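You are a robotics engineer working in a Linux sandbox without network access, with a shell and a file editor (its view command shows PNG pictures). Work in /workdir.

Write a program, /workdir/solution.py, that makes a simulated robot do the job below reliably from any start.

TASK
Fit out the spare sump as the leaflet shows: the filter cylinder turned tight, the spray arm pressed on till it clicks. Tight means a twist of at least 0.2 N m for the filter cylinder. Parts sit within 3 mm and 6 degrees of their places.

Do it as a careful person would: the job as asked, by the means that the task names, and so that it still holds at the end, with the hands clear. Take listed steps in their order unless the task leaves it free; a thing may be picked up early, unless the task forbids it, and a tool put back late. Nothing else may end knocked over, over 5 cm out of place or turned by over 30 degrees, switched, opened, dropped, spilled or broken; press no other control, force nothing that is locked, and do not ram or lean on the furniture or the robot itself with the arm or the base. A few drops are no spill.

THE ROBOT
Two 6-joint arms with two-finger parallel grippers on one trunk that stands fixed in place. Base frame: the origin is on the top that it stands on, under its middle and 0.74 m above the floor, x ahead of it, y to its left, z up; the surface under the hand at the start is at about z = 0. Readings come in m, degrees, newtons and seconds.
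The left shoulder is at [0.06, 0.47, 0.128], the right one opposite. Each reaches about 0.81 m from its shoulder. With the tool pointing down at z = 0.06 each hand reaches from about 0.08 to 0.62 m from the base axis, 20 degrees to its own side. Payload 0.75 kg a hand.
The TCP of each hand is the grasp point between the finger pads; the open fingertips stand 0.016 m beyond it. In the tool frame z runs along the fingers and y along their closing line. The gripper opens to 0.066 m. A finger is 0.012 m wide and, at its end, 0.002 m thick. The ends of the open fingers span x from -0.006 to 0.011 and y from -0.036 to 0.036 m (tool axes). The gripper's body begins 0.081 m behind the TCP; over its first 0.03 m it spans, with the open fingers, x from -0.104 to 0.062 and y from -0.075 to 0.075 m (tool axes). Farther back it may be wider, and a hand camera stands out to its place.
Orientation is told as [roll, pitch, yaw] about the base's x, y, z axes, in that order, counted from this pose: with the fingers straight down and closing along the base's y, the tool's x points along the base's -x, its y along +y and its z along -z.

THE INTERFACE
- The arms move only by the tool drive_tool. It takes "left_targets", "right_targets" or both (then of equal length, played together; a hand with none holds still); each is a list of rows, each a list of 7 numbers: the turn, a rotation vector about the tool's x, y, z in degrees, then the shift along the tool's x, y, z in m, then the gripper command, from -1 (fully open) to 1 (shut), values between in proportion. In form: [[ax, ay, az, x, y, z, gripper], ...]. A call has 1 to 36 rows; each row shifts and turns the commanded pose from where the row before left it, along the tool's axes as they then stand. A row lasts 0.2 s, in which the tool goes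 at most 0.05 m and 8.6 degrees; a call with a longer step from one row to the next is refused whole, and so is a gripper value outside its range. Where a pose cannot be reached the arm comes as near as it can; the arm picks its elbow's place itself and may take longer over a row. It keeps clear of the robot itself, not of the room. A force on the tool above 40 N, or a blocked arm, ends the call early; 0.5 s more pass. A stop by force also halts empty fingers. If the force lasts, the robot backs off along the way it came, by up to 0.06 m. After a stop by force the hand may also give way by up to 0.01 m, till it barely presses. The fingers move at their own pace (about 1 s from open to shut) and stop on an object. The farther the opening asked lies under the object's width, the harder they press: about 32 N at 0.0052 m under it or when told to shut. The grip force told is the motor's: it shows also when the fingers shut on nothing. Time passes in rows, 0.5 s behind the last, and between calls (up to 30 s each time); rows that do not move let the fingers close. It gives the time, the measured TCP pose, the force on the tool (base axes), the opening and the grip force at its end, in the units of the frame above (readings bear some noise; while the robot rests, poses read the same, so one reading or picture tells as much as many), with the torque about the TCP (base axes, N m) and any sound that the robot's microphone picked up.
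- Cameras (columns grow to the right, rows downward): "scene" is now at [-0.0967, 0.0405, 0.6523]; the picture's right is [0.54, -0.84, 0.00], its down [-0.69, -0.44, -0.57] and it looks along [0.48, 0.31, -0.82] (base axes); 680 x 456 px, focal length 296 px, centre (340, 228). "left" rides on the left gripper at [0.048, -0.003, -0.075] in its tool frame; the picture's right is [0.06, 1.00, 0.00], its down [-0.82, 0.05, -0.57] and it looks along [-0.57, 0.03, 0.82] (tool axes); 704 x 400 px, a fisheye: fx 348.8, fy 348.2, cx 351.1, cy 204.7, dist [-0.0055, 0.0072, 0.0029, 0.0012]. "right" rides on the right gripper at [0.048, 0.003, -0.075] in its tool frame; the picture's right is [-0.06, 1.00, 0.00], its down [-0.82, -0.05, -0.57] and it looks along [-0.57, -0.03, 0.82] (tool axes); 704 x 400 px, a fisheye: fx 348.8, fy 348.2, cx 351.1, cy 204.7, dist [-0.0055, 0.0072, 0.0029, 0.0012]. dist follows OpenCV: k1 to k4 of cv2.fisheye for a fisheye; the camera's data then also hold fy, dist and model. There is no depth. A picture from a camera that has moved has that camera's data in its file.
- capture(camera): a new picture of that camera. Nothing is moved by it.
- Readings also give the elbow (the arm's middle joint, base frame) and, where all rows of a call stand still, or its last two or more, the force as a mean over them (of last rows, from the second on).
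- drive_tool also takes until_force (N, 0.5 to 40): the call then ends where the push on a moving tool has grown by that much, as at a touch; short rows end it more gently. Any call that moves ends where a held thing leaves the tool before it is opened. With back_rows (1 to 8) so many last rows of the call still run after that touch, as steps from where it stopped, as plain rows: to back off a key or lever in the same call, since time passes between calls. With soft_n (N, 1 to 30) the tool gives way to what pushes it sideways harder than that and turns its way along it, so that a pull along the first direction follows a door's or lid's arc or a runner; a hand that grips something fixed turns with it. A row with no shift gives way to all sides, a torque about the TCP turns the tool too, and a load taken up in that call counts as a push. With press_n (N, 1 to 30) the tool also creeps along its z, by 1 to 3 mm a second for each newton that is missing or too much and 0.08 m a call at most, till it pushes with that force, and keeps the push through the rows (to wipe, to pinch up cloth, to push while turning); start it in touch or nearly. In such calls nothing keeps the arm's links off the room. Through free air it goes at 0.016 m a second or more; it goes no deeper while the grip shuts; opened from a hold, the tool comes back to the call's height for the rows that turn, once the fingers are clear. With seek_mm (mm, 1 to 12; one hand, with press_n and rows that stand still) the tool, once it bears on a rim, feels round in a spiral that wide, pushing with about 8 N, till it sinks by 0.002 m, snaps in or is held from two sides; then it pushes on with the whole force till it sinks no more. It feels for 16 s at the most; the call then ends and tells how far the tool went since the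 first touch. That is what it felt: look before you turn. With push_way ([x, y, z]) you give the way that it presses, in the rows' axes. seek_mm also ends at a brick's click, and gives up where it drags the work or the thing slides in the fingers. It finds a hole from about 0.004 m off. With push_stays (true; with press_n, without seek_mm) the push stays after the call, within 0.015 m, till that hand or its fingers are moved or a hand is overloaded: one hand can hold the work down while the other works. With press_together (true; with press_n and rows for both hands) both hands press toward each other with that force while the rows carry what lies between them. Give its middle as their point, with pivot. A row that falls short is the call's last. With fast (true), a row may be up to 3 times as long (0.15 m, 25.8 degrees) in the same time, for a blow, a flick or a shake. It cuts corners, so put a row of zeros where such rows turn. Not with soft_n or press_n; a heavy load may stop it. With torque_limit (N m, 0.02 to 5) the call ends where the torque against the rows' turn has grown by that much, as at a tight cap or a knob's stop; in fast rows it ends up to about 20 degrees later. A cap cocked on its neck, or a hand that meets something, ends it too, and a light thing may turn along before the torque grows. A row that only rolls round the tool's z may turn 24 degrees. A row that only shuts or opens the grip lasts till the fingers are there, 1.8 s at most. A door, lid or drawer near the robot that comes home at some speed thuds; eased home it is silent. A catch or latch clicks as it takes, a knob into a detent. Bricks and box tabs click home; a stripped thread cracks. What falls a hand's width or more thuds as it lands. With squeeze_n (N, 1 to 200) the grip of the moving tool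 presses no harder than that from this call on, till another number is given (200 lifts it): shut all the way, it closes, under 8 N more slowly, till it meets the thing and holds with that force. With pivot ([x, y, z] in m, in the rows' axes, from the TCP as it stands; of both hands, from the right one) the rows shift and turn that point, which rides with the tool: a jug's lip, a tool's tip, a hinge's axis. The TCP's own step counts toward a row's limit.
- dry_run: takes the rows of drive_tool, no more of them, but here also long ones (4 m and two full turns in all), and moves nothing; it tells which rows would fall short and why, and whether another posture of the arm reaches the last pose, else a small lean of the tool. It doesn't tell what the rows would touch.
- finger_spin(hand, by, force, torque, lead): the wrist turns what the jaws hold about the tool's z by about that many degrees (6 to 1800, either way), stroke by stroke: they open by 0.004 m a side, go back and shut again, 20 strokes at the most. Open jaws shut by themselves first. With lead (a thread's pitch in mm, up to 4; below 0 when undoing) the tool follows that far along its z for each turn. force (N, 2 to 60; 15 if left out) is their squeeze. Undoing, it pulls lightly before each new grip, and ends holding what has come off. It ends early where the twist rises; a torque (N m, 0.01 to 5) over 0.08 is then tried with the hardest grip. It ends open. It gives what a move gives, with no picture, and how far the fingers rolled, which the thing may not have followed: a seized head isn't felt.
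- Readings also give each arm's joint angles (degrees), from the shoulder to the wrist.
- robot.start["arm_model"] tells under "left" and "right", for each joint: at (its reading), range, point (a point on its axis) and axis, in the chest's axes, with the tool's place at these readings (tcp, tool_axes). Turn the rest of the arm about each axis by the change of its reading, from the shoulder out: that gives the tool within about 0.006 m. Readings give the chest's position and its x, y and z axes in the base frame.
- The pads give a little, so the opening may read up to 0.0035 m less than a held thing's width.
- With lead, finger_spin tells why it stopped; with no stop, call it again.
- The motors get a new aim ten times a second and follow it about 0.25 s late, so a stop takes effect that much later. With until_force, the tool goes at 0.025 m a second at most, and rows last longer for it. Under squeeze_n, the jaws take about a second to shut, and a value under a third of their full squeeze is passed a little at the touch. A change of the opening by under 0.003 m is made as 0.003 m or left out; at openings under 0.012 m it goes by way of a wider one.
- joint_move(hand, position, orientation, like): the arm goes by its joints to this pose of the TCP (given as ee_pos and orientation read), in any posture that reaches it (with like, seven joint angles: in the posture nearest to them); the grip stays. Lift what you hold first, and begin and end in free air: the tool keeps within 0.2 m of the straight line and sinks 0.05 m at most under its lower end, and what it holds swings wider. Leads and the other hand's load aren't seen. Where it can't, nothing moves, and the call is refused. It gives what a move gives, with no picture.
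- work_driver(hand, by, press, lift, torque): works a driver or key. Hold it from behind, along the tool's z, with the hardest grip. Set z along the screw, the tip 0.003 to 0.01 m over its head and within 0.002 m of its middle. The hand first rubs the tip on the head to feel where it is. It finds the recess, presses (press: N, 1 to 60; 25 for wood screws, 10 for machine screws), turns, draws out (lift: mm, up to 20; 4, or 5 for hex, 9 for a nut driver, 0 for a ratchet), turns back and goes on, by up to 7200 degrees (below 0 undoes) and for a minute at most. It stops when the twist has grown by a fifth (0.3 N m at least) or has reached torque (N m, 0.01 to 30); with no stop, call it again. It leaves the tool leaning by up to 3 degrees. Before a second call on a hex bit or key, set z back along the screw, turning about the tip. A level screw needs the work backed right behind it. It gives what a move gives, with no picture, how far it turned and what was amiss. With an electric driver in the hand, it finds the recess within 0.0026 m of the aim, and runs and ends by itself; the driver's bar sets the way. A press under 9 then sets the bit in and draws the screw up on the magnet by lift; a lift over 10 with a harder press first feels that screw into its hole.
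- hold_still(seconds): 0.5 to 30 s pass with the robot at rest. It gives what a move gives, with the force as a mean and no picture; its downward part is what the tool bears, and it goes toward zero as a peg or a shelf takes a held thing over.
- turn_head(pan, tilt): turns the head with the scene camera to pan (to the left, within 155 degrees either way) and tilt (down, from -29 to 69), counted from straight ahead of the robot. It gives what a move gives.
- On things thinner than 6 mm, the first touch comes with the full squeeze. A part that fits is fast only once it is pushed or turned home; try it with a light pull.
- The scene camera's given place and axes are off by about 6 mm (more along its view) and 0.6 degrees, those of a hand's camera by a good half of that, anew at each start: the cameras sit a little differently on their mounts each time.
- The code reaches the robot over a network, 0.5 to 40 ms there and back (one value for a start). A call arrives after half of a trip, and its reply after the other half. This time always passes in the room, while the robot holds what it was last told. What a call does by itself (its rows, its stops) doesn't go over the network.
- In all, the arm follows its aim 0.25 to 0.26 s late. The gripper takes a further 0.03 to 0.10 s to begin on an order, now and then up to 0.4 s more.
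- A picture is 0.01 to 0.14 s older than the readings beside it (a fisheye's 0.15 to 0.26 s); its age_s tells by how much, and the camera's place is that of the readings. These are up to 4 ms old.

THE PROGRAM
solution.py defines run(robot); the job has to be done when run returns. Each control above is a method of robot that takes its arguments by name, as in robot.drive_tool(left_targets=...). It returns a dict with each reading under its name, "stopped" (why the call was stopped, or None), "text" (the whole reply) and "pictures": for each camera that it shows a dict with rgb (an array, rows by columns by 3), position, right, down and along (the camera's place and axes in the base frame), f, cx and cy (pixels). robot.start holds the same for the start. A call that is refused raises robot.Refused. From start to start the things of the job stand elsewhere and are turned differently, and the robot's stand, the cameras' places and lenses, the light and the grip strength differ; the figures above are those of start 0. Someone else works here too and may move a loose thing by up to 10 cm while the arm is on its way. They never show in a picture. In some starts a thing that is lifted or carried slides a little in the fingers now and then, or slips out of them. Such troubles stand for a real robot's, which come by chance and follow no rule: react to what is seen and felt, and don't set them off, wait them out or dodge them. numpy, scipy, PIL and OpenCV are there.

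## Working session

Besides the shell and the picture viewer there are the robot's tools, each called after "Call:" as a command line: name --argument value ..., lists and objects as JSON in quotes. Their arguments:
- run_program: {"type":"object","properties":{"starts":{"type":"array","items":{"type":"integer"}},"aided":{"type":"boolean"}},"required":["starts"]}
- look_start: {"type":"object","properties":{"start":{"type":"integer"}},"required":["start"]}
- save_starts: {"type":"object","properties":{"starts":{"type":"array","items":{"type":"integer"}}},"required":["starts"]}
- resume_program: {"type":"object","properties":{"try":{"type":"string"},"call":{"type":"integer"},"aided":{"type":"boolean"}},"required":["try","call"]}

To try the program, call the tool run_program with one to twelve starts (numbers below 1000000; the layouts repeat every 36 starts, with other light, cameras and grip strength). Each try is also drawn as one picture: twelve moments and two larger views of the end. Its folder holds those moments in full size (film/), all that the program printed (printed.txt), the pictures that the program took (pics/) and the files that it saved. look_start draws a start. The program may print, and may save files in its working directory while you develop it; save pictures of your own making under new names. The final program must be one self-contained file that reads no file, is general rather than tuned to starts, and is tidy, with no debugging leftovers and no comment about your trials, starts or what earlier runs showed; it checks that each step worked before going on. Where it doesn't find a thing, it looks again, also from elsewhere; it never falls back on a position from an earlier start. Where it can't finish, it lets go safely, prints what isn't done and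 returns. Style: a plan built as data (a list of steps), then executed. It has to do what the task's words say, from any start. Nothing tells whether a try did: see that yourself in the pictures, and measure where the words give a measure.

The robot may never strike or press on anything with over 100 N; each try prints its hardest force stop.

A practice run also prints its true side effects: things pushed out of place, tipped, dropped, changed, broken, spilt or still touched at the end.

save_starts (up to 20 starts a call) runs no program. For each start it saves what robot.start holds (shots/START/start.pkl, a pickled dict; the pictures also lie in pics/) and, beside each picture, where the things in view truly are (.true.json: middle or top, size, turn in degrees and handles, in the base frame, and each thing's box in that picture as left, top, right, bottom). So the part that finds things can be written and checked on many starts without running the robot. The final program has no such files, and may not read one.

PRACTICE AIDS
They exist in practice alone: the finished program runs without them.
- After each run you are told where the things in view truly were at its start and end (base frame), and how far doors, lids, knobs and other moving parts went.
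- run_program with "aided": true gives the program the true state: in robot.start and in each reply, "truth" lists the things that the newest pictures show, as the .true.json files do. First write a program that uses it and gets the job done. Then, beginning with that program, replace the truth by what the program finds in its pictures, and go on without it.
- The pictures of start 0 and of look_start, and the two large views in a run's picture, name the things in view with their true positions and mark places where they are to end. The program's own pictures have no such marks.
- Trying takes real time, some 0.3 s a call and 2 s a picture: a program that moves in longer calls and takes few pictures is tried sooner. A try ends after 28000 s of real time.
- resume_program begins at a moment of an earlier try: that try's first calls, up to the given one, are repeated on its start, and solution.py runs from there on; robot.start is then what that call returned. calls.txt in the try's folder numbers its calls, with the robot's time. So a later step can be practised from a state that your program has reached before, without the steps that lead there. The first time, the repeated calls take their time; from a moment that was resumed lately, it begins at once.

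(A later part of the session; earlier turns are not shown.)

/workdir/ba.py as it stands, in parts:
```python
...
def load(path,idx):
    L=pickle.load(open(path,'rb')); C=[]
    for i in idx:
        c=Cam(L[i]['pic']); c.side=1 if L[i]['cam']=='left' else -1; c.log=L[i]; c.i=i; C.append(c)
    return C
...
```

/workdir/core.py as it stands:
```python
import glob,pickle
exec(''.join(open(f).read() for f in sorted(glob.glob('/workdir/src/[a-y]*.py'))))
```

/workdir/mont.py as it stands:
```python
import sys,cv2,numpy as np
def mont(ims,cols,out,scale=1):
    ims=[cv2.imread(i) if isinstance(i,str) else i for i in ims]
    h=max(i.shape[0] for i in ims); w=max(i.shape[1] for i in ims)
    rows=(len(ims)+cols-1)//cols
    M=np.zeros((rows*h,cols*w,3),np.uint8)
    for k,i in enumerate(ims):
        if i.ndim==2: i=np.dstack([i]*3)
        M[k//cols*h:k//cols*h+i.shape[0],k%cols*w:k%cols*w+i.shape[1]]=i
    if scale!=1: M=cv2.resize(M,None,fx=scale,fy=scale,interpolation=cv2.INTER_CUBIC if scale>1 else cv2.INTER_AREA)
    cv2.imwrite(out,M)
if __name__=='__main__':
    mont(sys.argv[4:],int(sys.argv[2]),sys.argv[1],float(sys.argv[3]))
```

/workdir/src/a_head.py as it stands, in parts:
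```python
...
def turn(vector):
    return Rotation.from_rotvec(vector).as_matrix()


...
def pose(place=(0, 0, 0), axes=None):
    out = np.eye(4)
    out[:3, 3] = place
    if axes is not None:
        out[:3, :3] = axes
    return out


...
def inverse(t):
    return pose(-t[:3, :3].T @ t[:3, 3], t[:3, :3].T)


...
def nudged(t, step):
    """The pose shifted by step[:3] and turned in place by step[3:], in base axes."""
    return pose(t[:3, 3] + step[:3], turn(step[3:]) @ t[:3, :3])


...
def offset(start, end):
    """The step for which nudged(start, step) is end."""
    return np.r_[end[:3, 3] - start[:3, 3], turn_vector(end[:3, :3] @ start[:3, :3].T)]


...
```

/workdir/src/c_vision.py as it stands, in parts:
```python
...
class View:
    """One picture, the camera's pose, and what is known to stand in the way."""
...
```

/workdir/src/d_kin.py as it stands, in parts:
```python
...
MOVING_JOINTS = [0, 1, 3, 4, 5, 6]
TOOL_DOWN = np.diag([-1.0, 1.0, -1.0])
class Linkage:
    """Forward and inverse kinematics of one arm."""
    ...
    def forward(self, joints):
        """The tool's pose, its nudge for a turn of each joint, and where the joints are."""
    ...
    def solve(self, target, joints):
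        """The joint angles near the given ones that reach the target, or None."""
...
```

```bash
cd /workdir && cat runs/009_start22/log.txt | cut -c1-330; cat > sd.py <<'EOF'
import sys,glob
from mont import mont
d=sorted(glob.glob(f'runs/{sys.argv[1]}*'))[0]
import os
fs=[f'{d}/d{i:03d}.jpg' for i in eval(sys.argv[2])]
mont([f for f in fs if os.path.exists(f)],int(sys.argv[3]),'v/a.png',float(sys.argv[4]))
EOF
python3 sd.py 009 "[2,3,5,6,7,11,12,15,16,17,19,21]" 3 0.7
```

```text
#1 drive_tool {} None ["right joints allow a turn about the tool's z of: [140.0, -200.0]"]
#4 drive_tool {} None ["right joints allow a turn about the tool's z of: [120.0, -230.0]"]
   d0 look sump 0.81 0.95 177 [ 313.7 -164.5   -0.1] z[-0. -0.] yaw-92.3 slack [ 0.1 -0.1 -0.1 -0.   1.3 -1. ]
#7 drive_tool {} None ["right joints allow a turn about the tool's z of: [180.0, -160.0]"]
   d1 look sump 0.69 0.89 133 [ 314.3 -163.5    0. ] z[ 0.  -0.1] yaw-91.5 slack [ 0.1  0.  -0.1 -0.1  1.3 -1.7]
#10 drive_tool {} None ["right joints allow a turn about the tool's z of: [120.0, -230.0]"]
   d2 look sump 0.79 0.95 183 [ 314.  -163.8   -0.1] z[ 0.  -0.1] yaw-91.1 slack [-0.  -0.  -0.1 -0.2  1.3 -2.3]
#13 drive_tool {} None ["right joints allow a turn about the tool's z of: [160.0, -190.0]"]
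   d3 look flat filter screen 0.79 0.99 219 [346.8  34.2   0. ] z[ 0.  -0.1] yaw133.6 slack [-0.  -0.1  0.  -0.2  1.3 -2.5]
#16 drive_tool {} None ["right joints allow a turn about the tool's z of: [150.0, -190.0]"]
   d4 look flat filter screen 0.07 0.11 19 [346.8  34.2   0. ] z[ 0.  -0.1] yaw133.6 slack [-0.  -0.1  0.  -0.2  1.3 -2.5]
#19 drive_tool {} None ["right joints allow a turn about the tool's z of: [150.0, -190.0]"]
#20 drive_tool {} None ["right joints allow a turn about the tool's z of: [150.0, -190.0]"]
#21 drive_tool {} None ["right joints allow a turn about the tool's z of: [150.0, -190.0]"]
#22 drive_tool {} None ["right joints allow a turn about the tool's z of: [150.0, -190.0]"]
#23 drive_tool {} None ["right joints allow a turn about the tool's z of: [150.0, -190.0]"]
#24 drive_tool {} None ["right joints allow a turn about the tool's z of: [150.0, -190.0]"]
#25 drive_tool {} None ["right joints allow a turn about the tool's z of: [150.0, -190.0]"]
   d5 look flat filter screen 0.09 0.1 25 [346.8  34.2   0. ] z[ 0.  -0.1] yaw133.6 slack [-0.  -0.1  0.  -0.2  1.3 -2.5]
#28 drive_tool {} None ["right joints allow a turn about the tool's z of: [150.0, -190.0]"]
#29 drive_tool {} None ["right joints allow a turn about the tool's z of: [150.0, -190.0]"]
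#30 drive_tool {} None ["right joints allow a turn about the tool's z of: [150.0, -190.0]"]
#30 above [371.8   3.1  45.8] z[7.1 6.9] yaw-136.5 miss [-0.6 -0.1 -0.1 -0.1  0.  -0.1] F [ 4.1  6.8 -1.5] [ 0.02 -0.01 -0.03] gap 0.0659
#31 drive_tool {} None ["right joints allow a turn about the tool's z of: [150.0, -190.0]"]
#31 down [374.1   5.5  26.9] z[7.2 7. ] yaw-136.4 miss [-1.4 -0.8  5.6 -0.  -0.   0. ] F [-3.6 -3.6  0.5] [-0.02  0.03 -0.04] gap 0.0659
#32 drive_tool {} None ["right joints allow a turn about the tool's z of: [150.0, -190.0]"]
#33 drive_tool {} None ["right joints allow a turn about the tool's z of: [150.0, -190.0]"]
#34 drive_tool {} None ["right joints allow a turn about the tool's z of: [150.0, -190.0]"]
#35 drive_tool {} None ["right joints allow a turn about the tool's z of: [150.0, -190.0]"]
#36 drive_tool {} None ["right joints allow a turn about the tool's z of: [150.0, -190.0]"]
#37 drive_tool {} None ["right joints allow a turn about the tool's z of: [150.0, -190.0]"]
#37 settled [375.5   3.8  21. ] z[6.6 6.8] yaw-136.4 miss [-0.  -2.5 -0.4 -0.3  0.6  0.1] F [-3.6 -4.9 -0.3] [ 0.01 -0.05  0.05] gap 0.0659
#38 drive_tool {} None ["right joints allow a turn about the tool's z of: [150.0, -190.0]"]
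#38 shut [375.8   5.7  21.5] z[6.7 7.2] yaw-136.4 miss [ 0.2 -0.6  0.2  0.2  0.5  0.1] F [-1.4  0.3  0. ] [-0.05 -0.04 -0.06] gap 0.0
   d6 held flat filter screen 0.09 0.29 20 [-0.3 -0.3 -1.3 -0.3 -3.7 -0.2] gap 0.0 F [0.4 0.3 0. ]
#41 drive_tool {} None ["right joints allow a turn about the tool's z of: [160.0, -190.0]"]
   d7 held flat filter screen 0.1 0.19 13 [ 0.1 -2.9  3.   1.1  1.3  0.4] gap 0.0 F [ 0.6  0.  -3.7]
#44 drive_tool {} None ["right joints allow a turn about the tool's z of: [150.0, -190.0]"]
#45 drive_tool {} None ["right joints allow a turn about the tool's z of: [300.0, -40.0]"]
#46 drive_tool {} None ["right joints allow a turn about the tool's z of: [300.0, -40.0]"]
#47 drive_tool {} None ["right joints allow a turn about the tool's z of: [300.0, -50.0]"]
#48 drive_tool {} None ["right joints allow a turn about the tool's z of: [300.0, -40.0]"]
#49 drive_tool {} None ["right joints allow a turn about the tool's z of: [300.0, -50.0]"]
#50 drive_tool {} None ["right joints allow a turn about the tool's z of: [300.0, -50.0]"]
#51 drive_tool {} None ["right joints allow a turn about the tool's z of: [300.0, -50.0]"]
   d8 held flat filter screen 0.17 0.18 18 [ 1.3  0.9  0.7 -4.2 -2.8 -0.2] gap 0.0 F [ 0.4  0.3 -0.7]
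#54 drive_tool {} None ["right joints allow a turn about the tool's z of: [300.0, -40.0]"]
#55 drive_tool {} None ["right joints allow a turn about the tool's z of: [300.0, -40.0]"]
#56 drive_tool {} None ["right joints allow a turn about the tool's z of: [300.0, -50.0]"]
#57 drive_tool {} None ["right joints allow a turn about the tool's z of: [300.0, -40.0]"]
#57 over [ 314.3 -122.4  172.7] z[-9.6 -0.2] yaw-1.2 miss [-0.6 -0.3 -0.2 -0.2  0.1 -0.1] F [-2.3 -1.7 -0.6] [-0.03  0.01  0.  ] gap 0.0
#58 drive_tool {} None ["right joints allow a turn about the tool's z of: [300.0, -40.0]"]
#58 h0.13 [ 315.4 -121.6  162.1] z[-8.7  1.3] yaw-0.9 miss [ 0.4  0.6 11.1  1.3 -0.7 -0.1] F [-1.3 -0.7 14.9] [-0.15 -0.01 -0.03] gap 0.0
#59 drive_tool {} None ["right joints allow a turn about the tool's z of: [300.0, -40.0]"]
#59 h0.12 [ 315.5 -121.7  161.9] z[-8.6  1.7] yaw-0.9 miss [ 0.5  0.5 20.9  1.7 -0.9 -0.1] F [-4.1 -4.8 37.1] [-0.37  0.    0.01] gap 0.0
   d9 held flat filter screen 0.15 0.16 12 [-1.  -1.2 -2.3  3.7  1.7  0.3] gap 0.0 F [-3.5 -4.6 38.2]
#62 drive_tool {} stopped in row 3 (right hand): the force on the tool passed its limit at 45 N (the readings are from after the stop); the commanded pose is now the measured one ["right joints allow a turn about the tool's z of: [300.0, -40.0]", 'stops so far: 1, the hardest at 45 N', 'stopped in row 3 (right hand): the force o
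#62 h0.11 [ 315.2 -121.2  162.3] z[-8.4  1.9] yaw-0.7 miss [ 0.2  1.  31.3  1.9 -1.1  0.1] F [-1.5 -2.5 -1.4] [ 0.07 -0.01  0.  ] gap 0.0
#63 drive_tool {} stopped in row 9 (right hand): the force on the tool passed its limit at 45 N (the readings are from after the stop); the commanded pose is now the measured one ["right joints allow a turn about the tool's z of: [300.0, -40.0]", 'stops so far: 2, the hardest at 45 N', 'stopped in row 9 (right hand): the force o
#63 h0.09 [ 314.7 -121.2  162.1] z[-7.5  3.2] yaw-0.6 miss [-0.2  0.9 51.1  3.2 -1.9 -0.1] F [-0.2 -0.8  0.6] [ 0.06 -0.02  0.05] gap 0.0011
   d10 held flat filter screen 0.15 0.16 14 [-0.2 -0.9 -1.8  1.3 -0.6 -0.7] gap 0.0015 F [-2.2 -2.1 -0.9]
#66 drive_tool {} stopped in row 9 (right hand): the force on the tool passed its limit at 45 N (the readings are from after the stop); the commanded pose is now the measured one ["right joints allow a turn about the tool's z of: [300.0, -40.0]", 'stops so far: 3, the hardest at 45 N', 'stopped in row 9 (right hand): the force o
#66 h0.08 [ 313.7 -119.5  162.4] z[-7.   4.2] yaw-0.3 miss [-1.2  2.6 61.4  4.2 -2.5  0.1] F [-0.8 -1.1  0.3] [0.03 0.01 0.05] gap 0.0
#67 drive_tool {} stopped in row 10 (right hand): the force on the tool passed its limit at 43 N (the readings are from after the stop); the commanded pose is now the measured one ["right joints allow a turn about the tool's z of: [300.0, -40.0]", 'stops so far: 4, the hardest at 45 N', 'stopped in row 10 (right hand): the force
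#67 h0.076 [ 314.2 -119.3  162.1] z[-6.7  4.8] yaw-0.4 miss [-0.7  2.8 65.1  4.8 -2.7 -0.1] F [-1.2 -1.9  1.8] [ 0.   -0.02  0.01] gap 0.0
#68 drive_tool {} stopped in row 9 (right hand): the force on the tool passed its limit at 46 N (the readings are from after the stop); the commanded pose is now the measured one ["right joints allow a turn about the tool's z of: [300.0, -40.0]", 'stops so far: 5, the hardest at 46 N', 'stopped in row 9 (right hand): the force o
#68 h0.072 [ 314.1 -119.5  162.1] z[-6.5  5.3] yaw-0.5 miss [-0.8  2.6 69.1  5.3 -3.  -0.3] F [ 0.1 -0.1  0.3] [ 0.07 -0.05  0.03] gap 0.0
#69 drive_tool {} stopped in row 9 (right hand): the force on the tool passed its limit at 45 N (the readings are from after the stop); the commanded pose is now the measured one ["right joints allow a turn about the tool's z of: [300.0, -40.0]", 'stops so far: 6, the hardest at 46 N', 'stopped in row 9 (right hand): the force o
#69 h0.068 [ 314.1 -119.6  162. ] z[-6.4  5.3] yaw-0.5 miss [-0.8  2.5 73.   5.3 -3.1 -0.3] F [-0.5 -1.8  2.7] [ 0.04 -0.04  0.01] gap 0.0
   d11 held flat filter screen 0.14 0.31 20 [-0.4 -0.2 -4.2  4.2  0.   0.4] gap 0.0 F [-1.8 -1.1  0. ]
#72 drive_tool {} None ["right joints allow a turn about the tool's z of: [300.0, -40.0]", 'stops so far: 6, the hardest at 46 N']
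#73 drive_tool {} None ["right joints allow a turn about the tool's z of: [300.0, -50.0]", 'stops so far: 6, the hardest at 46 N']
#74 drive_tool {} None ["right joints allow a turn about the tool's z of: [120.0, -230.0]", 'stops so far: 6, the hardest at 46 N']
   d12 look flat filter screen 0.78 0.61 97 [ 312.5 -166.4   73.8] z[-0.1  0. ] yaw-90.8 slack [-0.  -0.5  0.7 -0.2  1.1 -2.6]
#77 drive_tool {} None ["right joints allow a turn about the tool's z of: [170.0, -180.0]", 'stops so far: 6, the hardest at 46 N']
   d13 look filter cylinder 0.99 0.87 110 [ 512.6 -430.5   -0.1] z[-0.  -0.1] yaw-1.3 slack [-0.  -0.5  0.7 -0.2  1.1 -2.6]
#80 drive_tool {} None ["right joints allow a turn about the tool's z of: [160.0, -180.0]", 'stops so far: 6, the hardest at 46 N']
   d14 look filter cylinder 0.99 0.47 60 [ 512.6 -430.5   -0.1] z[-0.  -0.1] yaw-1.3 slack [-0.  -0.5  0.7 -0.2  1.1 -2.6]
#83 drive_tool {} None ["right joints allow a turn about the tool's z of: [160.0, -180.0]", 'stops so far: 6, the hardest at 46 N']
#84 drive_tool {} None ["right joints allow a turn about the tool's z of: [160.0, -180.0]", 'stops so far: 6, the hardest at 46 N']
#85 drive_tool {} None ["right joints allow a turn about the tool's z of: [160.0, -180.0]", 'stops so far: 6, the hardest at 46 N']
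#86 drive_tool {} None ["right joints allow a turn about the tool's z of: [160.0, -180.0]", 'stops so far: 6, the hardest at 46 N']
#87 drive_tool {} None ["right joints allow a turn about the tool's z of: [160.0, -180.0]", 'stops so far: 6, the hardest at 46 N']
#88 drive_tool {} None ["right joints allow a turn about the tool's z of: [160.0, -180.0]", 'stops so far: 6, the hardest at 46 N']
#89 drive_tool {} None ["right joints allow a turn about the tool's z of: [160.0, -180.0]", 'stops so far: 6, the hardest at 46 N']
   d15 look filter cylinder 0.95 0.3 38 [ 512.6 -430.5   -0.1] z[-0.  -0.1] yaw-1.3 slack [-0.  -0.5  0.7 -0.2  1.1 -2.6]
#92 drive_tool {} None ["right joints allow a turn about the tool's z of: [160.0, -180.0]", 'stops so far: 6, the hardest at 46 N']
#93 drive_tool {} None ["right joints allow a turn about the tool's z of: [160.0, -180.0]", 'stops so far: 6, the hardest at 46 N']
#93 above [ 514.9 -431.    92. ] z[-0.3  0.4] yaw178.8 miss [-0.7 -0.3  0.1  0.3  0.3  0.1] F [ 1.   0.1 -3.6] [0.02 0.01 0.02] gap 0.0659
#94 drive_tool {} None ["right joints allow a turn about the tool's z of: [160.0, -180.0]", 'stops so far: 6, the hardest at 46 N']
#94 down [ 519.6 -431.5   76.4] z[1.2 0. ] yaw177.9 miss [ 4.1 -0.9  9.5 -0.1 -1.2 -0.7] F [-1.2  1.   5.5] [-0.36 -0.18 -0.22] gap 0.0659
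#95 drive_tool {} None ["right joints allow a turn about the tool's z of: [160.0, -180.0]", 'stops so far: 6, the hardest at 46 N']
#96 drive_tool {} None ["right joints allow a turn about the tool's z of: [160.0, -180.0]", 'stops so far: 6, the hardest at 46 N']
#97 drive_tool {} None ["right joints allow a turn about the tool's z of: [160.0, -180.0]", 'stops so far: 6, the hardest at 46 N']
#98 drive_tool {} None ["right joints allow a turn about the tool's z of: [160.0, -180.0]", 'stops so far: 6, the hardest at 46 N']
#99 drive_tool {} None ["right joints allow a turn about the tool's z of: [160.0, -180.0]", 'stops so far: 6, the hardest at 46 N']
#100 drive_tool {} None ["right joints allow a turn about the tool's z of: [160.0, -180.0]", 'stops so far: 6, the hardest at 46 N']
#100 settled [ 514.2 -430.1   67.2] z[-0.3  0.1] yaw179.0 miss [-1.3  0.5  0.3 -0.   0.3  0.3] F [ 2.7  0.7 -1.4] [-0.03 -0.03  0.01] gap 0.0659
#101 drive_tool {} None ["right joints allow a turn about the tool's z of: [160.0, -180.0]", 'stops so far: 6, the hardest at 46 N']
#101 shut [ 513.3 -429.6   67.4] z[-0.5  0.1] yaw179.1 miss [-2.2  1.1  0.5 -0.   0.5  0.4] F [ 1.8  0.5 -0.2] [ 0.01 -0.06 -0.03] gap 0.0573
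   d16 held filter cylinder 0.9 0.86 95 [-0.2  0.8  1.4  0.3 -0.3 -0. ] gap 0.0573 F [ 2.  -0.4  0.5]
#104 drive_tool {} None ["right joints allow a turn about the tool's z of: [160.0, -180.0]", 'stops so far: 6, the hardest at 46 N']
   d17 held filter cylinder 0.95 0.87 97 [ 0. -0. -0. -0. -0.  0.] gap 0.0573 F [ 0.5 -0.4 -2.9]
#107 drive_tool {} None ["right joints allow a turn about the tool's z of: [160.0, -180.0]", 'stops so far: 6, the hardest at 46 N']
#108 drive_tool {} None ["right joints allow a turn about the tool's z of: [120.0, -220.0]", 'stops so far: 6, the hardest at 46 N']
   d18 held filter cylinder 0.76 0.74 83 [-0.1 -0.6 -0.  -0.8  0.1  0. ] gap 0.0573 F [-0.4 -0.7  0.1]
   d19 look flat filter screen 0.49 0.62 39 [ 311.3 -166.8   73.4] z[ 0.1 -0.3] yaw-90.6 slack [ 0.  -0.6  0.9 -0.2  1.  -2.5]
#111 drive_tool {} None ["right joints allow a turn about the tool's z of: [120.0, -220.0]", 'stops so far: 6, the hardest at 46 N']
#112 drive_tool {} None ["right joints allow a turn about the tool's z of: [120.0, -220.0]", 'stops so far: 6, the hardest at 46 N']
#113 drive_tool {} None ["right joints allow a turn about the tool's z of: [120.0, -220.0]", 'stops so far: 6, the hardest at 46 N']
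#114 drive_tool {} None ["right joints allow a turn about the tool's z of: [120.0, -220.0]", 'stops so far: 6, the hardest at 46 N']
#115 drive_tool {} None ["right joints allow a turn about the tool's z of: [120.0, -220.0]", 'stops so far: 6, the hardest at 46 N']
#116 drive_tool {} None ["right joints allow a turn about the tool's z of: [120.0, -220.0]", 'stops so far: 6, the hardest at 46 N']
#117 drive_tool {} None ["right joints allow a turn about the tool's z of: [120.0, -220.0]", 'stops so far: 6, the hardest at 46 N']
#117 over [ 314.6 -206.8  147.7] z[-0.2  0.8] yaw179.1 miss [ 1.3  0.6  0.5  0.1 -0.4 -0.6] F [-0.5 -1.3  0.2] [ 0.01  0.01 -0.01] gap 0.0573
   d20 held filter cylinder 0.79 0.78 87 [-0.3  1.   0.2  1.3  0.3  0. ] gap 0.0573 F [-0.5 -0.6 -0.3]
#120 drive_tool {} None ["right joints allow a turn about the tool's z of: [120.0, -220.0]", 'stops so far: 6, the hardest at 46 N']
#120 h0.072 [ 314.1 -205.5  141.4] z[-0.5  1. ] yaw179.8 miss [ 0.8  1.8  2.3  0.3 -0.1  0.1] F [1.  1.4 1.9] [-0.02  0.06 -0.05] gap 0.0573
#121 drive_tool {} None ["right joints allow a turn about the tool's z of: [120.0, -220.0]", 'stops so far: 6, the hardest at 46 N']
#121 h0.066 [ 313.5 -207.8  133.7] z[-0.4  0.7] yaw179.9 miss [ 0.2 -0.5  0.6  0.  -0.2  0.2] F [0.8 0.5 1. ] [-0.02  0.02 -0.02] gap 0.0573
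#122 drive_tool {} None ["right joints allow a turn about the tool's z of: [120.0, -220.0]", 'stops so far: 6, the hardest at 46 N']
#122 h0.06 [ 313.5 -207.8  126.7] z[-0.5  0.6] yaw-180.0 miss [ 0.3 -0.5 -0.5 -0.1 -0.1  0.3] F [0.9 0.1 1.5] [-0.06 -0.03 -0.04] gap 0.0573
#123 drive_tool {} None ["right joints allow a turn about the tool's z of: [120.0, -220.0]", 'stops so far: 6, the hardest at 46 N']
#123 h0.05 [ 313.7 -207.9  116.9] z[-0.8  0.6] yaw179.6 miss [ 0.4 -0.7 -0.3 -0.1  0.2 -0.1] F [ 1.6 -0.1  1.9] [-0.13 -0.03  0.03] gap 0.0573
#124 drive_tool {} None ["right joints allow a turn about the tool's z of: [120.0, -220.0]", 'stops so far: 6, the hardest at 46 N']
#124 h0.04 [ 314.5 -207.6  107.8] z[-0.9  0.6] yaw179.5 miss [ 1.2 -0.4  0.7 -0.1  0.3 -0.2] F [ 1.9 -1.3  2.6] [-0.13 -0.03  0.06] gap 0.0573
#125 drive_tool {} None ["right joints allow a turn about the tool's z of: [120.0, -220.0]", 'stops so far: 6, the hardest at 46 N']
#125 h0.03 [ 313.7 -207.9   96.9] z[-0.3  0.8] yaw179.3 miss [ 0.5 -0.8 -0.2  0.1 -0.2 -0.5] F [ 0.4 -1.7  1.5] [-0.12 -0.03  0.03] gap 0.0573
#126 drive_tool {} None ["right joints allow a turn about the tool's z of: [120.0, -220.0]", 'stops so far: 6, the hardest at 46 N']
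#126 h0.025 [ 314.5 -207.7   92.9] z[-0.4  0.6] yaw179.8 miss [ 1.3 -0.6  0.7 -0.1 -0.2  0. ] F [ 2.9 -2.6  4. ] [-0.05  0.03 -0.1 ] gap 0.0573
#127 drive_tool {} None ["right joints allow a turn about the tool's z of: [120.0, -220.0]", 'stops so far: 6, the hardest at 46 N']
#127 h0.02 [ 314.6 -207.7   92.8] z[-0.3  0.6] yaw179.8 miss [ 1.4 -0.7  5.6 -0.1 -0.3  0. ] F [ 2.8 -4.7 16.4] [-0.57  0.19 -0.06] gap 0.0573
#128 drive_tool {} None ["right joints allow a turn about the tool's z of: [120.0, -220.0]", 'stops so far: 6, the hardest at 46 N']
#128 h0.015 [ 314.8 -207.7   91.3] z[0.  1.1] yaw-179.8 miss [ 1.6 -0.7  9.2  0.4 -0.6  0.4] F [ -3.2 -10.1  26.7] [-0.47  0.2   0.08] gap 0.0573
   d21 held filter cylinder 0.87 0.77 87 [-0.4 -1.   1.  -0.8  0.3 -0. ] gap 0.0573 F [ -2.9 -10.4  27.1]
```

View /workdir/v/a.png

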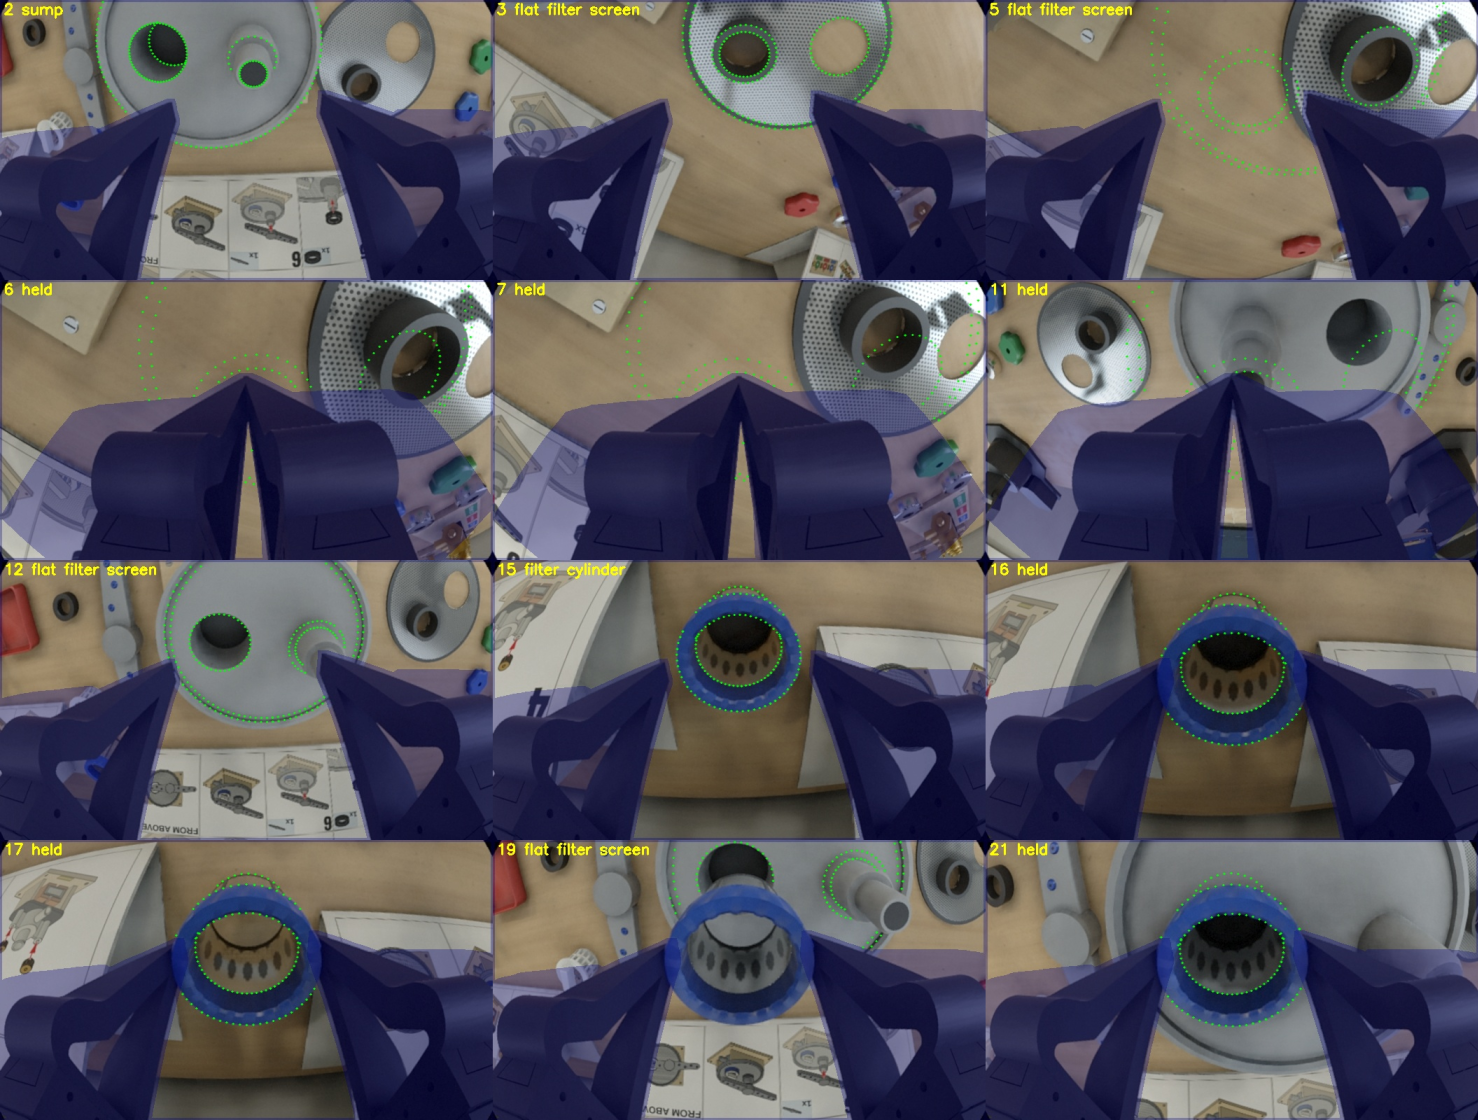

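```bash
cd /workdir && cat > t7.py <<'EOF'
from core import *
def read(r,h): return pose(r[h+'_ee_pos'],Rotation.from_euler('xyz',r[h+'_orientation'],degrees=True).as_matrix()@TOOL_DOWN)
np.set_printoptions(linewidth=250,suppress=True)
for s in (1,22):
    L=pickle.load(open(f'runs/008_start{s}/log.pkl','rb')); st=pickle.load(open(f'shots/{s}/start.pkl','rb'))
    segs=[]
    for l in L:
        if l[1]=='go': segs.append([])
        segs[-1].append(l)
    segs=[g for g in segs if len(g)>2]
    for i,g in enumerate(segs):
        h=g[0][0]; K=Linkage(st,h)
        qc=np.array([l[3] for l in g]); qi=np.array([K.solve(read(l[4],h),l[3]) for l in g])
        tau=np.array([K.forward(q)[1].T@np.r_[l[4][h+'_ft_force'],l[4][h+'_torque']] for q,l in zip(qi,g)])
        e=np.degrees(qc-qi)
        up=tau[[7,8,31,32]].mean(0); dn=tau[19:23].mean(0); print(s,h,'q',np.degrees(qi[0]).round(),'tau f',((up-dn)/2).round(2),'g',((up+dn)/2).round(2))
        if s==1 and i<2:
            for j in range(6): print('    e',' '.join('%3d'%round(v*10) for v in e[:,j])); print('    t',' '.join('%3d'%round(v*(10 if j<3 else 100)) for v in tau[:,j]))
EOF
python3 t7.py
```

```text
1 right q [ 42. -20. 115.  -0.  84.  12.] tau f [-0.26 -0.46 -0.59 -0.24 -0.09 -0.03] g [ 0.04  0.16  0.04  0.02 -0.08 -0.01]
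    e   0   1   1   1   1   0  -1   0   2   0  -2  -2  -2  -4  -4  -5  -4  -3  -5  -4  -5  -5  -6  -3  -1   0   1   1   1  -1   0   0  -1  -1
    t  -1   1  -2  -2  -3  -1   0  -3  -2  -1  -2   1   2   2   1  -1  -1   1   2   3   2   2   4  -1   1  -1   0  -3  -1  -2  -1  -3   0   2
    e   2   1   1   0   3   1   1   2   2   0  -1  -4  -5  -4  -3  -6  -5  -5  -4  -5  -5  -5  -4  -2   1   2   2   3   3   3   3   2   3   1
    t  -5   0  -1  -6  -1  -5  -3  -3  -1  -1   1   3   4   5   5   6   5   6   4   6   5   7   7   1   0  -1  -4  -3  -1  -3  -4  -4  -4  -3
    e   5   3   4   2   0   2   2   2   3   1  -1  -3  -5  -6  -8  -5  -6  -7  -7  -6  -6  -5  -7  -4  -3   0   2   2   1   1   1   3   1   1
    t  -7   0  -3  -7  -2  -8  -6  -6  -4  -3   5   5   5   7   7   7   6   9   5   7   5   7   7  -3   6   3  -5  -6  -6  -4  -5  -6  -6  -3
    e   3   5   6   8   5   7   8   6   7   4   3   2   1   5   3   5   4   2   6   3   7   4   5   6   7   8   5   6   7   8   6   8   7   3
    t -16   6 -22 -23 -25 -12 -12 -30 -29  -9 -13  15  27  17  15   3   2  18  19  31  17  19  37 -12   7 -13  -9 -27 -20 -24 -14 -28  -4  15
    e  -3   1   0   3   4   4   2   2   3   0  -2  -2  -1   1   1  -2  -1  -1   0  -1  -1  -2   0   4   1   2   3   2   3   3   3   2   4   2
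    t  -4  -4 -20  -9 -12 -18 -12 -17 -22 -12  29  19  -1  17  13   3  11  22   7   9   2  -1  -2 -33  31  22 -15 -19 -32 -10  -6 -15 -15  -3
    e   1   2  -2  -1   0   1  -2   0   2  -1  -4  -5  -1  -4  -5  -6  -7  -1  -5  -5  -8  -9  -6  -1   0  -2  -1   1   2  -3  -2  -1  -1   0
    t  -3  -3  -7  -4  -5  -3  -7  -5  -6   1   5   6   9  -1   5   6   5   7   3   6  -5   3   5   2  -2  -4  -2  -6  -6  -2  -5  -4  -3   2
1 right q [ 58.  28.  53.  -1. 100.  -2.] tau f [-0.16 -0.68 -0.12 -0.11  0.27 -0.07] g [-0.01  0.1  -0.09 -0.   -0.16 -0.01]
    e   1   1   1   3   1   1   1   3   0  -2  -3  -6  -5  -6  -5  -4  -6  -6  -5  -6  -5  -5  -5  -3  -1   1   1   2   3   1   3   2   2   2
    t  -1  -6  -3   3   2   0   0  -5   0   3  -1   4   0   9   6  -4   0  -2   0   2   2   2   0  -3  -4  -3  -8   1  -1   0  -3  -4   2  -2
    e  -3  -5  -3  -4  -5  -4  -4  -3  -2  -6  -7 -11 -12 -13 -16 -18 -18 -19 -18 -20 -16 -18 -19 -15 -13 -11  -9  -8  -5  -4  -2  -3  -4  -5
    t   4  -3  -7  -3  -1  -7   2  -1  -8   3   0   7   9  11   9   9   8  11  12  10   3   5  14   6   2  -4   0   3  -1   0  -2  -9  -5  -8
    e  -3   5   3   5   6   2   4   4   5   2   0   2   1  -2   0   2   0   1   1   3   3   3   2   2   4   2   2   4   4   4   5   5   6   6
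    t  13  -3  -5   3   5  -8  11   1  -5   6   1  13  11   8   6   5   3   5   5   5  -7  -3   5   3   0 -15  -8  10  -2   7  -3  -4  -1  -4
    e   5   8   9   7   9  10  10   7  10   6   6   6   5   8   7   5   6   8   8   8   7   7   5   8   7   6   9   9   7   8   8   9   8   8
    t   0 -20 -19   5  10  -6  -5 -23  -4  11  -5  18   6  37  23 -10   6  -7   4  14  14  12   4 -16 -22 -21 -37  -2 -13  -1 -20 -23   4  -4
    e  -2   0   1  -2  -3   0  -3   1  -1  -4  -2  -6  -5  -5  -5  -6  -4  -5  -6  -7  -1  -6  -5  -4  -4   2   3  -3   1  -2   1  -1  -2  -2
    t 103  -6  -6  43  48 -37  94  16  -3  42  17  84  52  14   3  -1 -13 -15 -21  -5 -83 -52 -31  -4 -18 -120 -76  80 -18  65 -23  13  21  12
    e  -5  -2   1   1   1   2   2   3   1  -2  -4  -7  -7  -4  -4  -3  -6  -6  -4  -5  -4  -4  -4  -2   2   4   1   3   3   2   3   3   3   2
    t   6   3  -4  -4  -8  -6  -6  -5  -9   4   4   5   6  -2   2   4  10   7   4   8   5   3   8   1  -4  -2  -2  -4  -7  -6  -9  -6 -10  -4
1 left q [ 42. -20. 115.  -1.  84.  12.] tau f [-0.02 -0.49 -0.47 -0.1   0.01 -0.06] g [-0.07  0.06 -0.01 -0.05 -0.05 -0.  ]
1 left q [ 60.  28.  46.  -1. 107.   1.] tau f [ 0.04 -0.11  0.54 -0.01  0.63 -0.05] g [ 0.05  0.24  0.06  0.02 -0.1   0.01]
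22 right q [ 42. -20. 116.  -0.  84.  12.] tau f [-0.1  -0.43 -0.66 -0.13 -0.15 -0.05] g [-0.03  0.18  0.19 -0.03 -0.02 -0.01]
22 right q [ 58.  27.  54.  -0. 100.  -2.] tau f [-0.19 -0.36  0.26 -0.11  0.45 -0.04] g [-0.01  0.13  0.04  0.01 -0.05  0.01]
22 left q [ 42. -19. 115.  -0.  85.  12.] tau f [-0.1  -0.34 -0.5  -0.14 -0.12 -0.04] g [ 0.03  0.12  0.03  0.02 -0.05 -0.01]
22 left q [ 60.  28.  46.  -0. 107.   1.] tau f [-0.12 -0.18  0.41 -0.07  0.54 -0.04] g [0.04 0.23 0.24 0.03 0.09 0.01]
```

```bash
cd /workdir && cat > t8.py <<'EOF'
from core import *
import sys
def read(r,h): return pose(r[h+'_ee_pos'],Rotation.from_euler('xyz',r[h+'_orientation'],degrees=True).as_matrix()@TOOL_DOWN)
np.set_printoptions(linewidth=250,suppress=True)
st,L=pickle.load(open(sys.argv[1],'rb')); h='right'; K=Linkage(st,h); aim=read(st,h); q=K.home; qa=q
for n,(name,k,r) in enumerate(L,1):
    if name!='drive_tool': continue
    for row in k[h+'_targets']: aim=aim@pose(row[3:6],turn(np.radians(row[:3])))
    if r['stopped']: aim=read(r,h)
    q1=K.solve(read(r,h),np.radians(r[h+'_joint angles'])[MOVING_JOINTS]); qa1=K.solve(aim,q1)
    if int(sys.argv[2])<=n<=int(sys.argv[3]): print(n,len(k[h+'_targets']),np.degrees(q1[:3]).round(),'dcmd',np.degrees(qa1-qa)[:5].round(2),'dq',np.degrees(q1-q)[:5].round(2),'lead',np.degrees(qa1-q1).round(2))
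    q,qa=q1,qa1
EOF
python3 t8.py runs/009_start22/log.pkl 1 57
```

```text
1 4 [ 32. -25. 111.] dcmd [  8.46  -5.21  24.21  -0.01 -20.18] dq [  8.03  -4.96  24.13   0.03 -20.24] lead [ 0.43 -0.25  0.07 -0.03  0.06  0.59]
4 7 [54.  2. 89.] dcmd [ 21.38  28.71 -22.86   0.12  -5.16] dq [ 21.82  27.93 -21.8   -0.22  -5.04] lead [-0.01  0.53 -0.99  0.3  -0.05 -0.15]
7 10 [53. 11. 81.] dcmd [-1.85  8.29 -7.5   0.36 -3.07] dq [-1.47  8.84 -8.1   0.29 -2.87] lead [-0.4  -0.02 -0.38  0.37 -0.25 -0.38]
10 11 [52. 14. 79.] dcmd [ 0.48  3.01 -2.33 -0.06 -0.72] dq [-0.08  2.92 -2.06 -0.03 -0.98] lead [ 0.16  0.07 -0.65  0.34  0.02  0.34]
13 12 [57. 38. 55.] dcmd [  5.09  22.59 -22.41  -2.77  -9.26] dq [  5.04  23.58 -23.33  -2.61  -8.93] lead [ 0.21 -0.91  0.27  0.18 -0.31  0.17]
16 2 [58. 38. 62.] dcmd [ 0.15  1.35  6.28  0.21 -8.76] dq [ 0.03  0.37  6.63 -0.04 -9.01] lead [ 0.33  0.06 -0.09  0.43 -0.07  0.27]
19 2 [58. 41. 63.] dcmd [-0.05  3.    0.61  0.34 -2.62] dq [ 0.03  3.05  0.57  0.23 -2.66] lead [ 0.25  0.01 -0.05  0.55 -0.03  0.17]
20 1 [57. 41. 63.] dcmd [-0.68 -0.96  0.57  0.04 -0.35] dq [-0.08  0.09  0.34  0.09 -0.25] lead [-0.36 -1.04  0.17  0.49 -0.14 -0.2 ]
21 1 [57. 41. 63.] dcmd [-0.05 -0.21  0.05 -0.05 -0.02] dq [-0.07  0.05  0.21 -0.01 -0.06] lead [-0.34 -1.3   0.02  0.45 -0.1   0.04]
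22 1 [57. 41. 63.] dcmd [ 0.01 -0.28 -0.63 -0.07  0.03] dq [-0.05 -0.05 -0.4   0.02  0.45] lead [-0.28 -1.53 -0.22  0.36 -0.51 -0.61]
23 1 [57. 41. 63.] dcmd [ 0.64 -0.14  0.58 -0.08 -0.34] dq [ 0.03 -0.06 -0.12 -0.03 -0.22] lead [ 0.33 -1.61  0.49  0.31 -0.63 -0.31]
24 1 [58. 41. 63.] dcmd [ 0.04 -0.13  0.32 -0.02 -0.17] dq [ 0.15 -0.06  0.71 -0.28 -0.59] lead [ 0.23 -1.69  0.09  0.56 -0.21  0.08]
25 1 [57. 41. 63.] dcmd [-0.68 -0.17 -0.7   0.28  0.57] dq [-0.12 -0.09 -0.17  0.54  0.74] lead [-0.34 -1.77 -0.44  0.3  -0.38 -0.18]
28 1 [57. 41. 63.] dcmd [ 0.64  0.   -0.18 -0.54 -0.51] dq [-0.02  0.01 -0.46 -0.44 -0.16] lead [ 0.32 -1.78 -0.17  0.21 -0.73  0.4 ]
29 1 [57. 41. 63.] dcmd [ 0.04  0.03  0.68  0.35 -0.15] dq [ 0.1  -0.05  0.06  0.14 -0.48] lead [ 0.26 -1.7   0.44  0.42 -0.41  0.26]
30 1 [57. 41. 63.] dcmd [-0.63 -0.    0.28  0.09  0.51] dq [-0.01  0.03  0.21 -0.02  0.39] lead [-0.36 -1.73  0.51  0.52 -0.29 -0.38]
31 4 [57. 43. 63.] dcmd [-0.13  3.49 -0.22  0.04 -2.84] dq [-0.07  1.84  0.37 -0.04 -2.3 ] lead [-0.42 -0.08 -0.08  0.6  -0.83 -0.46]
32 1 [57. 43. 63.] dcmd [-0.1   0.72 -0.75  0.02 -0.47] dq [-0.17  0.48 -0.03  0.21 -1.03] lead [-0.35  0.17 -0.8   0.41 -0.26 -0.15]
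33 1 [57. 44. 63.] dcmd [ 0.63  0.29 -0.32 -0.32  0.86] dq [-0.03  0.42 -0.34 -0.3   0.73] lead [ 0.31  0.04 -0.78  0.4  -0.14  0.  ]
34 1 [57. 44. 63.] dcmd [ 0.1  -0.98  0.74  0.26 -0.49] dq [ 0.01  0.12 -0.15  0.26  0.18] lead [ 0.4  -1.07  0.11  0.4  -0.81 -0.28]
35 1 [57. 44. 63.] dcmd [ 0.09 -0.31  0.32 -0.31 -0.37] dq [ 0.25  0.   -0.07 -0.31 -0.59] lead [ 0.24 -1.38  0.5   0.4  -0.59 -0.08]
36 1 [57. 44. 64.] dcmd [-0.72 -0.37  0.52  0.41  0.37] dq [-0.01 -0.39  0.85 -0.03 -0.25] lead [-0.48 -1.37  0.17  0.84  0.04 -0.81]
37 1 [57. 44. 63.] dcmd [-0.16  0.84 -0.99  0.24  0.47] dq [-0.42 -0.   -0.33  0.65  0.89] lead [-0.22 -0.53 -0.49  0.42 -0.38 -0.34]
38 3 [57. 44. 63.] dcmd [-0.  0. -0.  0.  0.] dq [ 0.02  0.01 -0.09  0.19 -0.39] lead [-0.23 -0.55 -0.4   0.23  0.01 -0.26]
41 4 [57. 42. 61.] dcmd [-0.04 -2.83 -2.09  0.03  4.15] dq [ 0.03 -1.43 -2.44 -0.28  4.89] lead [-0.31 -1.95 -0.05  0.53 -0.73 -0.36]
44 6 [63. 22. 69.] dcmd [  6.28 -19.8    8.5   -1.33  11.5 ] dq [  5.8  -20.32   7.99  -1.38  11.36] lead [ 0.18 -1.42  0.46  0.59 -0.59  0.14]
45 23 [50. 17. 77.] dcmd [-13.04  -3.18   7.35  11.96  12.21] dq [-12.46  -4.41   7.94  12.06  12.  ] lead [-0.4  -0.2  -0.13  0.49 -0.38 -0.44]
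46 1 [50. 18. 75.] dcmd [ 0.01  1.14 -2.24 -1.25  1.27] dq [-0.18  0.95 -1.94 -1.02  1.01] lead [-0.21 -0.01 -0.43  0.26 -0.11  0.22]
47 1 [50. 19. 74.] dcmd [ 0.78  0.27 -0.4  -0.25  0.24] dq [ 0.08  0.37 -0.5  -0.15  0.34] lead [ 0.49 -0.11 -0.33  0.17 -0.21  0.09]
48 1 [51. 19. 74.] dcmd [ 0.17 -0.93  0.73 -0.1  -0.41] dq [ 0.31  0.04 -0.01 -0.32 -0.1 ] lead [ 0.35 -1.08  0.41  0.38 -0.52 -0.29]
49 1 [51. 19. 75.] dcmd [-0.72 -0.26  0.31  0.42 -0.1 ] dq [-0.04 -0.13  0.28  0.18 -0.39] lead [-0.33 -1.21  0.45  0.62 -0.23  0.19]
50 1 [51. 19. 75.] dcmd [-0.12 -0.1  -0.52  0.06  0.57] dq [-0.01 -0.03  0.01 -0.07  0.47] lead [-0.44 -1.27 -0.08  0.76 -0.12  0.22]
51 1 [50. 19. 74.] dcmd [-0.11 -0.05 -0.05  0.12 -0.37] dq [-0.1  -0.02 -0.17  0.17  0.11] lead [-0.45 -1.31  0.04  0.7  -0.61 -0.18]
54 1 [50. 19. 76.] dcmd [ 0.01 -0.18  2.42 -0.23 -1.93] dq [-0.12 -0.1   1.33  0.21 -1.67] lead [-0.32 -1.39  1.13  0.26 -0.87 -0.44]
55 1 [50. 19. 76.] dcmd [ 0.65  1.03 -0.01 -0.23  0.04] dq [ 0.03  0.06  0.29 -0.21 -0.4 ] lead [ 0.3  -0.41  0.83  0.24 -0.42  0.25]
56 1 [51. 19. 76.] dcmd [ 0.07  0.12 -0.64 -0.05  0.61] dq [ 0.18 -0.01  0.06 -0.11  0.43] lead [ 0.2  -0.29  0.13  0.3  -0.23  0.19]
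57 1 [51. 19. 76.] dcmd [-0.66  0.08 -0.13  0.24 -0.09] dq [-0.04  0.2  -0.25  0.04  0.17] lead [-0.42 -0.41  0.25  0.5  -0.5  -0.04]
```

```bash
cd /workdir && cat > t9.py <<'EOF'
from core import *
import sys
def read(r,h): return pose(r[h+'_ee_pos'],Rotation.from_euler('xyz',r[h+'_orientation'],degrees=True).as_matrix()@TOOL_DOWN)
np.set_printoptions(linewidth=250,suppress=True)
U=np.array([1e3,1e3,1e3,57.3,57.3,57.3])
st,L=pickle.load(open(sys.argv[1],'rb')); h='right'; K=Linkage(st,h)
M=[];D=[];C=[]
for n,(name,k,r) in enumerate(L):
    if name=='capture':
        v=View(r['pictures'][h]); T=read(L[n-1][2],h); M.append(offset(np.eye(4),inverse(T)@v.camera)); C.append((n,v.camera))
m=nudged(np.eye(4),np.mean(M,0))
for n,c in C:
    qc=K.solve(c@inverse(m),np.radians(L[n-1][2][h+'_joint angles'])[MOVING_JOINTS])
    a=[np.degrees(K.solve(read(L[n-i][2],h),qc)-qc).round(2) for i in (1,2)]
    print(n,a[0],a[1],(offset(c@inverse(m),read(L[n-1][2],h))*U).round(1))
EOF
python3 t9.py runs/009_start22/log.pkl
```

```text
2 [-0.12 -0.1   0.13  0.04 -0.08 -0.16] [-0.16  0.   -0.16  0.1   0.19 -0.2 ] [-0.1 -0.5 -0.3  0.1 -0.   0. ]
5 [-0.02 -0.05  0.06 -0.06 -0.03  0.  ] [-0.05 -0.16  0.25  0.02 -0.06 -0.13] [ 0.1 -0.3 -0.  -0.  -0.1 -0. ]
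8 [ 0.04 -0.14  0.26 -0.06 -0.16  0.02] [ 0.08 -0.16  0.31 -0.06 -0.19  0.16] [-0.4 -0.4 -0.3 -0.  -0.1  0. ]
11 [-0.07 -0.1   0.19 -0.01 -0.12 -0.01] [-0.07 -0.13  0.25 -0.01 -0.15 -0.11] [ 0.2 -0.7 -0.3  0.  -0.  -0.1]
14 [ 0.01 -0.07  0.11  0.04 -0.07 -0.04] [ 0.02 -0.09  0.13  0.01 -0.17 -0.03] [-0.3  0.   0.1  0.   0.   0.1]
17 [ 0.02 -0.12  0.18 -0.01 -0.06  0.07] [-0.01 -0.16  0.13  0.    0.04  0.03] [-0.4 -0.3  0.2  0.   0.  -0. ]
26 [ 0.02 -0.19  0.32 -0.04 -0.2   0.01] [ 0.06 -0.13  0.3  -0.01 -0.14  0.04] [-0.4 -0.4  0.2  0.  -0.1  0. ]
39 [ 0.01 -0.1   0.17 -0.01 -0.11  0.03] [ 0.02 -0.11  0.2  -0.02 -0.12  0.04] [-0.3 -0.2  0.1  0.  -0.  -0. ]
42 [-0.01 -0.16  0.31 -0.01 -0.22  0.05] [ 0.04 -0.06  0.27 -0.07 -0.15  0.03] [-0.2 -0.4 -0.   0.1 -0.  -0. ]
52 [-0.06 -0.34  0.51  0.03 -0.29 -0.12] [-0.03 -0.31  0.52 -0.03 -0.25 -0.1 ] [-0.5 -1.1  0.   0.1 -0.1  0. ]
60 [-0.03 -0.28  0.45 -0.03 -0.28 -0.04] [-0.03 -0.28  0.45 -0.03 -0.28 -0.04] [-0.4 -1.  -0.2  0.1 -0.1 -0. ]
64 [-0.04 -0.28  0.44 -0.01 -0.23 -0.1 ] [-0.03 -0.31  0.49 -0.03 -0.4  -0.09] [-0.5 -1.1 -0.1  0.1 -0.1  0. ]
70 [-0.03 -0.29  0.43 -0.01 -0.24 -0.02] [-0.02 -0.27  0.42 -0.01 -0.25 -0.01] [-0.5 -1.  -0.   0.1 -0.1 -0. ]
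75 [-0.01 -0.1   0.13  0.01 -0.1  -0.01] [ 0.01 -0.05  0.07  0.02 -0.09 -0.08] [-0.1 -0.2 -0.   0.1 -0.  -0. ]
78 [-0.07 -0.08  0.1   0.04 -0.08 -0.11] [-0.03 -0.17 -0.01 -0.01 -0.29  0.12] [-0.1 -0.4  0.1  0.  -0.1  0. ]
81 [-0.03  0.03 -0.06  0.05  0.05 -0.01] [-0.04 -0.09 -0.02  0.04  0.04 -0.12] [ 0.1 -0.   0.   0.   0.  -0. ]
90 [-0.04  0.03  0.02 -0.01 -0.06 -0.05] [-0.04  0.03  0.08 -0.01 -0.12 -0.05] [ 0.1 -0.3 -0.3 -0.  -0.   0. ]
102 [-0.09  0.03 -0.06  0.07  0.04 -0.08] [-0.1   0.04 -0.04  0.07  0.01 -0.1 ] [ 0.2 -0.5  0.1  0.1  0.  -0. ]
105 [-0.03  0.04 -0.08 -0.01  0.06 -0.06] [-0.02  0.05 -0.01 -0.01 -0.02  0.05] [ 0.2 -0.2  0.1 -0.   0.   0. ]
109 [-0.08 -0.06  0.08  0.05 -0.02 -0.11] [-0.04 -0.15  0.11 -0.03 -0.04 -0.15] [ 0.  -0.5  0.   0.   0.   0. ]
118 [-0.07 -0.07  0.06  0.04  0.01 -0.07] [-0.03 -0.12  0.1  -0.04 -0.05 -0.01] [-0.  -0.5  0.2  0.   0.  -0. ]
129 [-0.08 -0.06  0.05  0.05  0.01 -0.08] [-0.08 -0.07  0.03  0.05  0.05 -0.08] [ 0.1 -0.5  0.1  0.   0.  -0. ]
```

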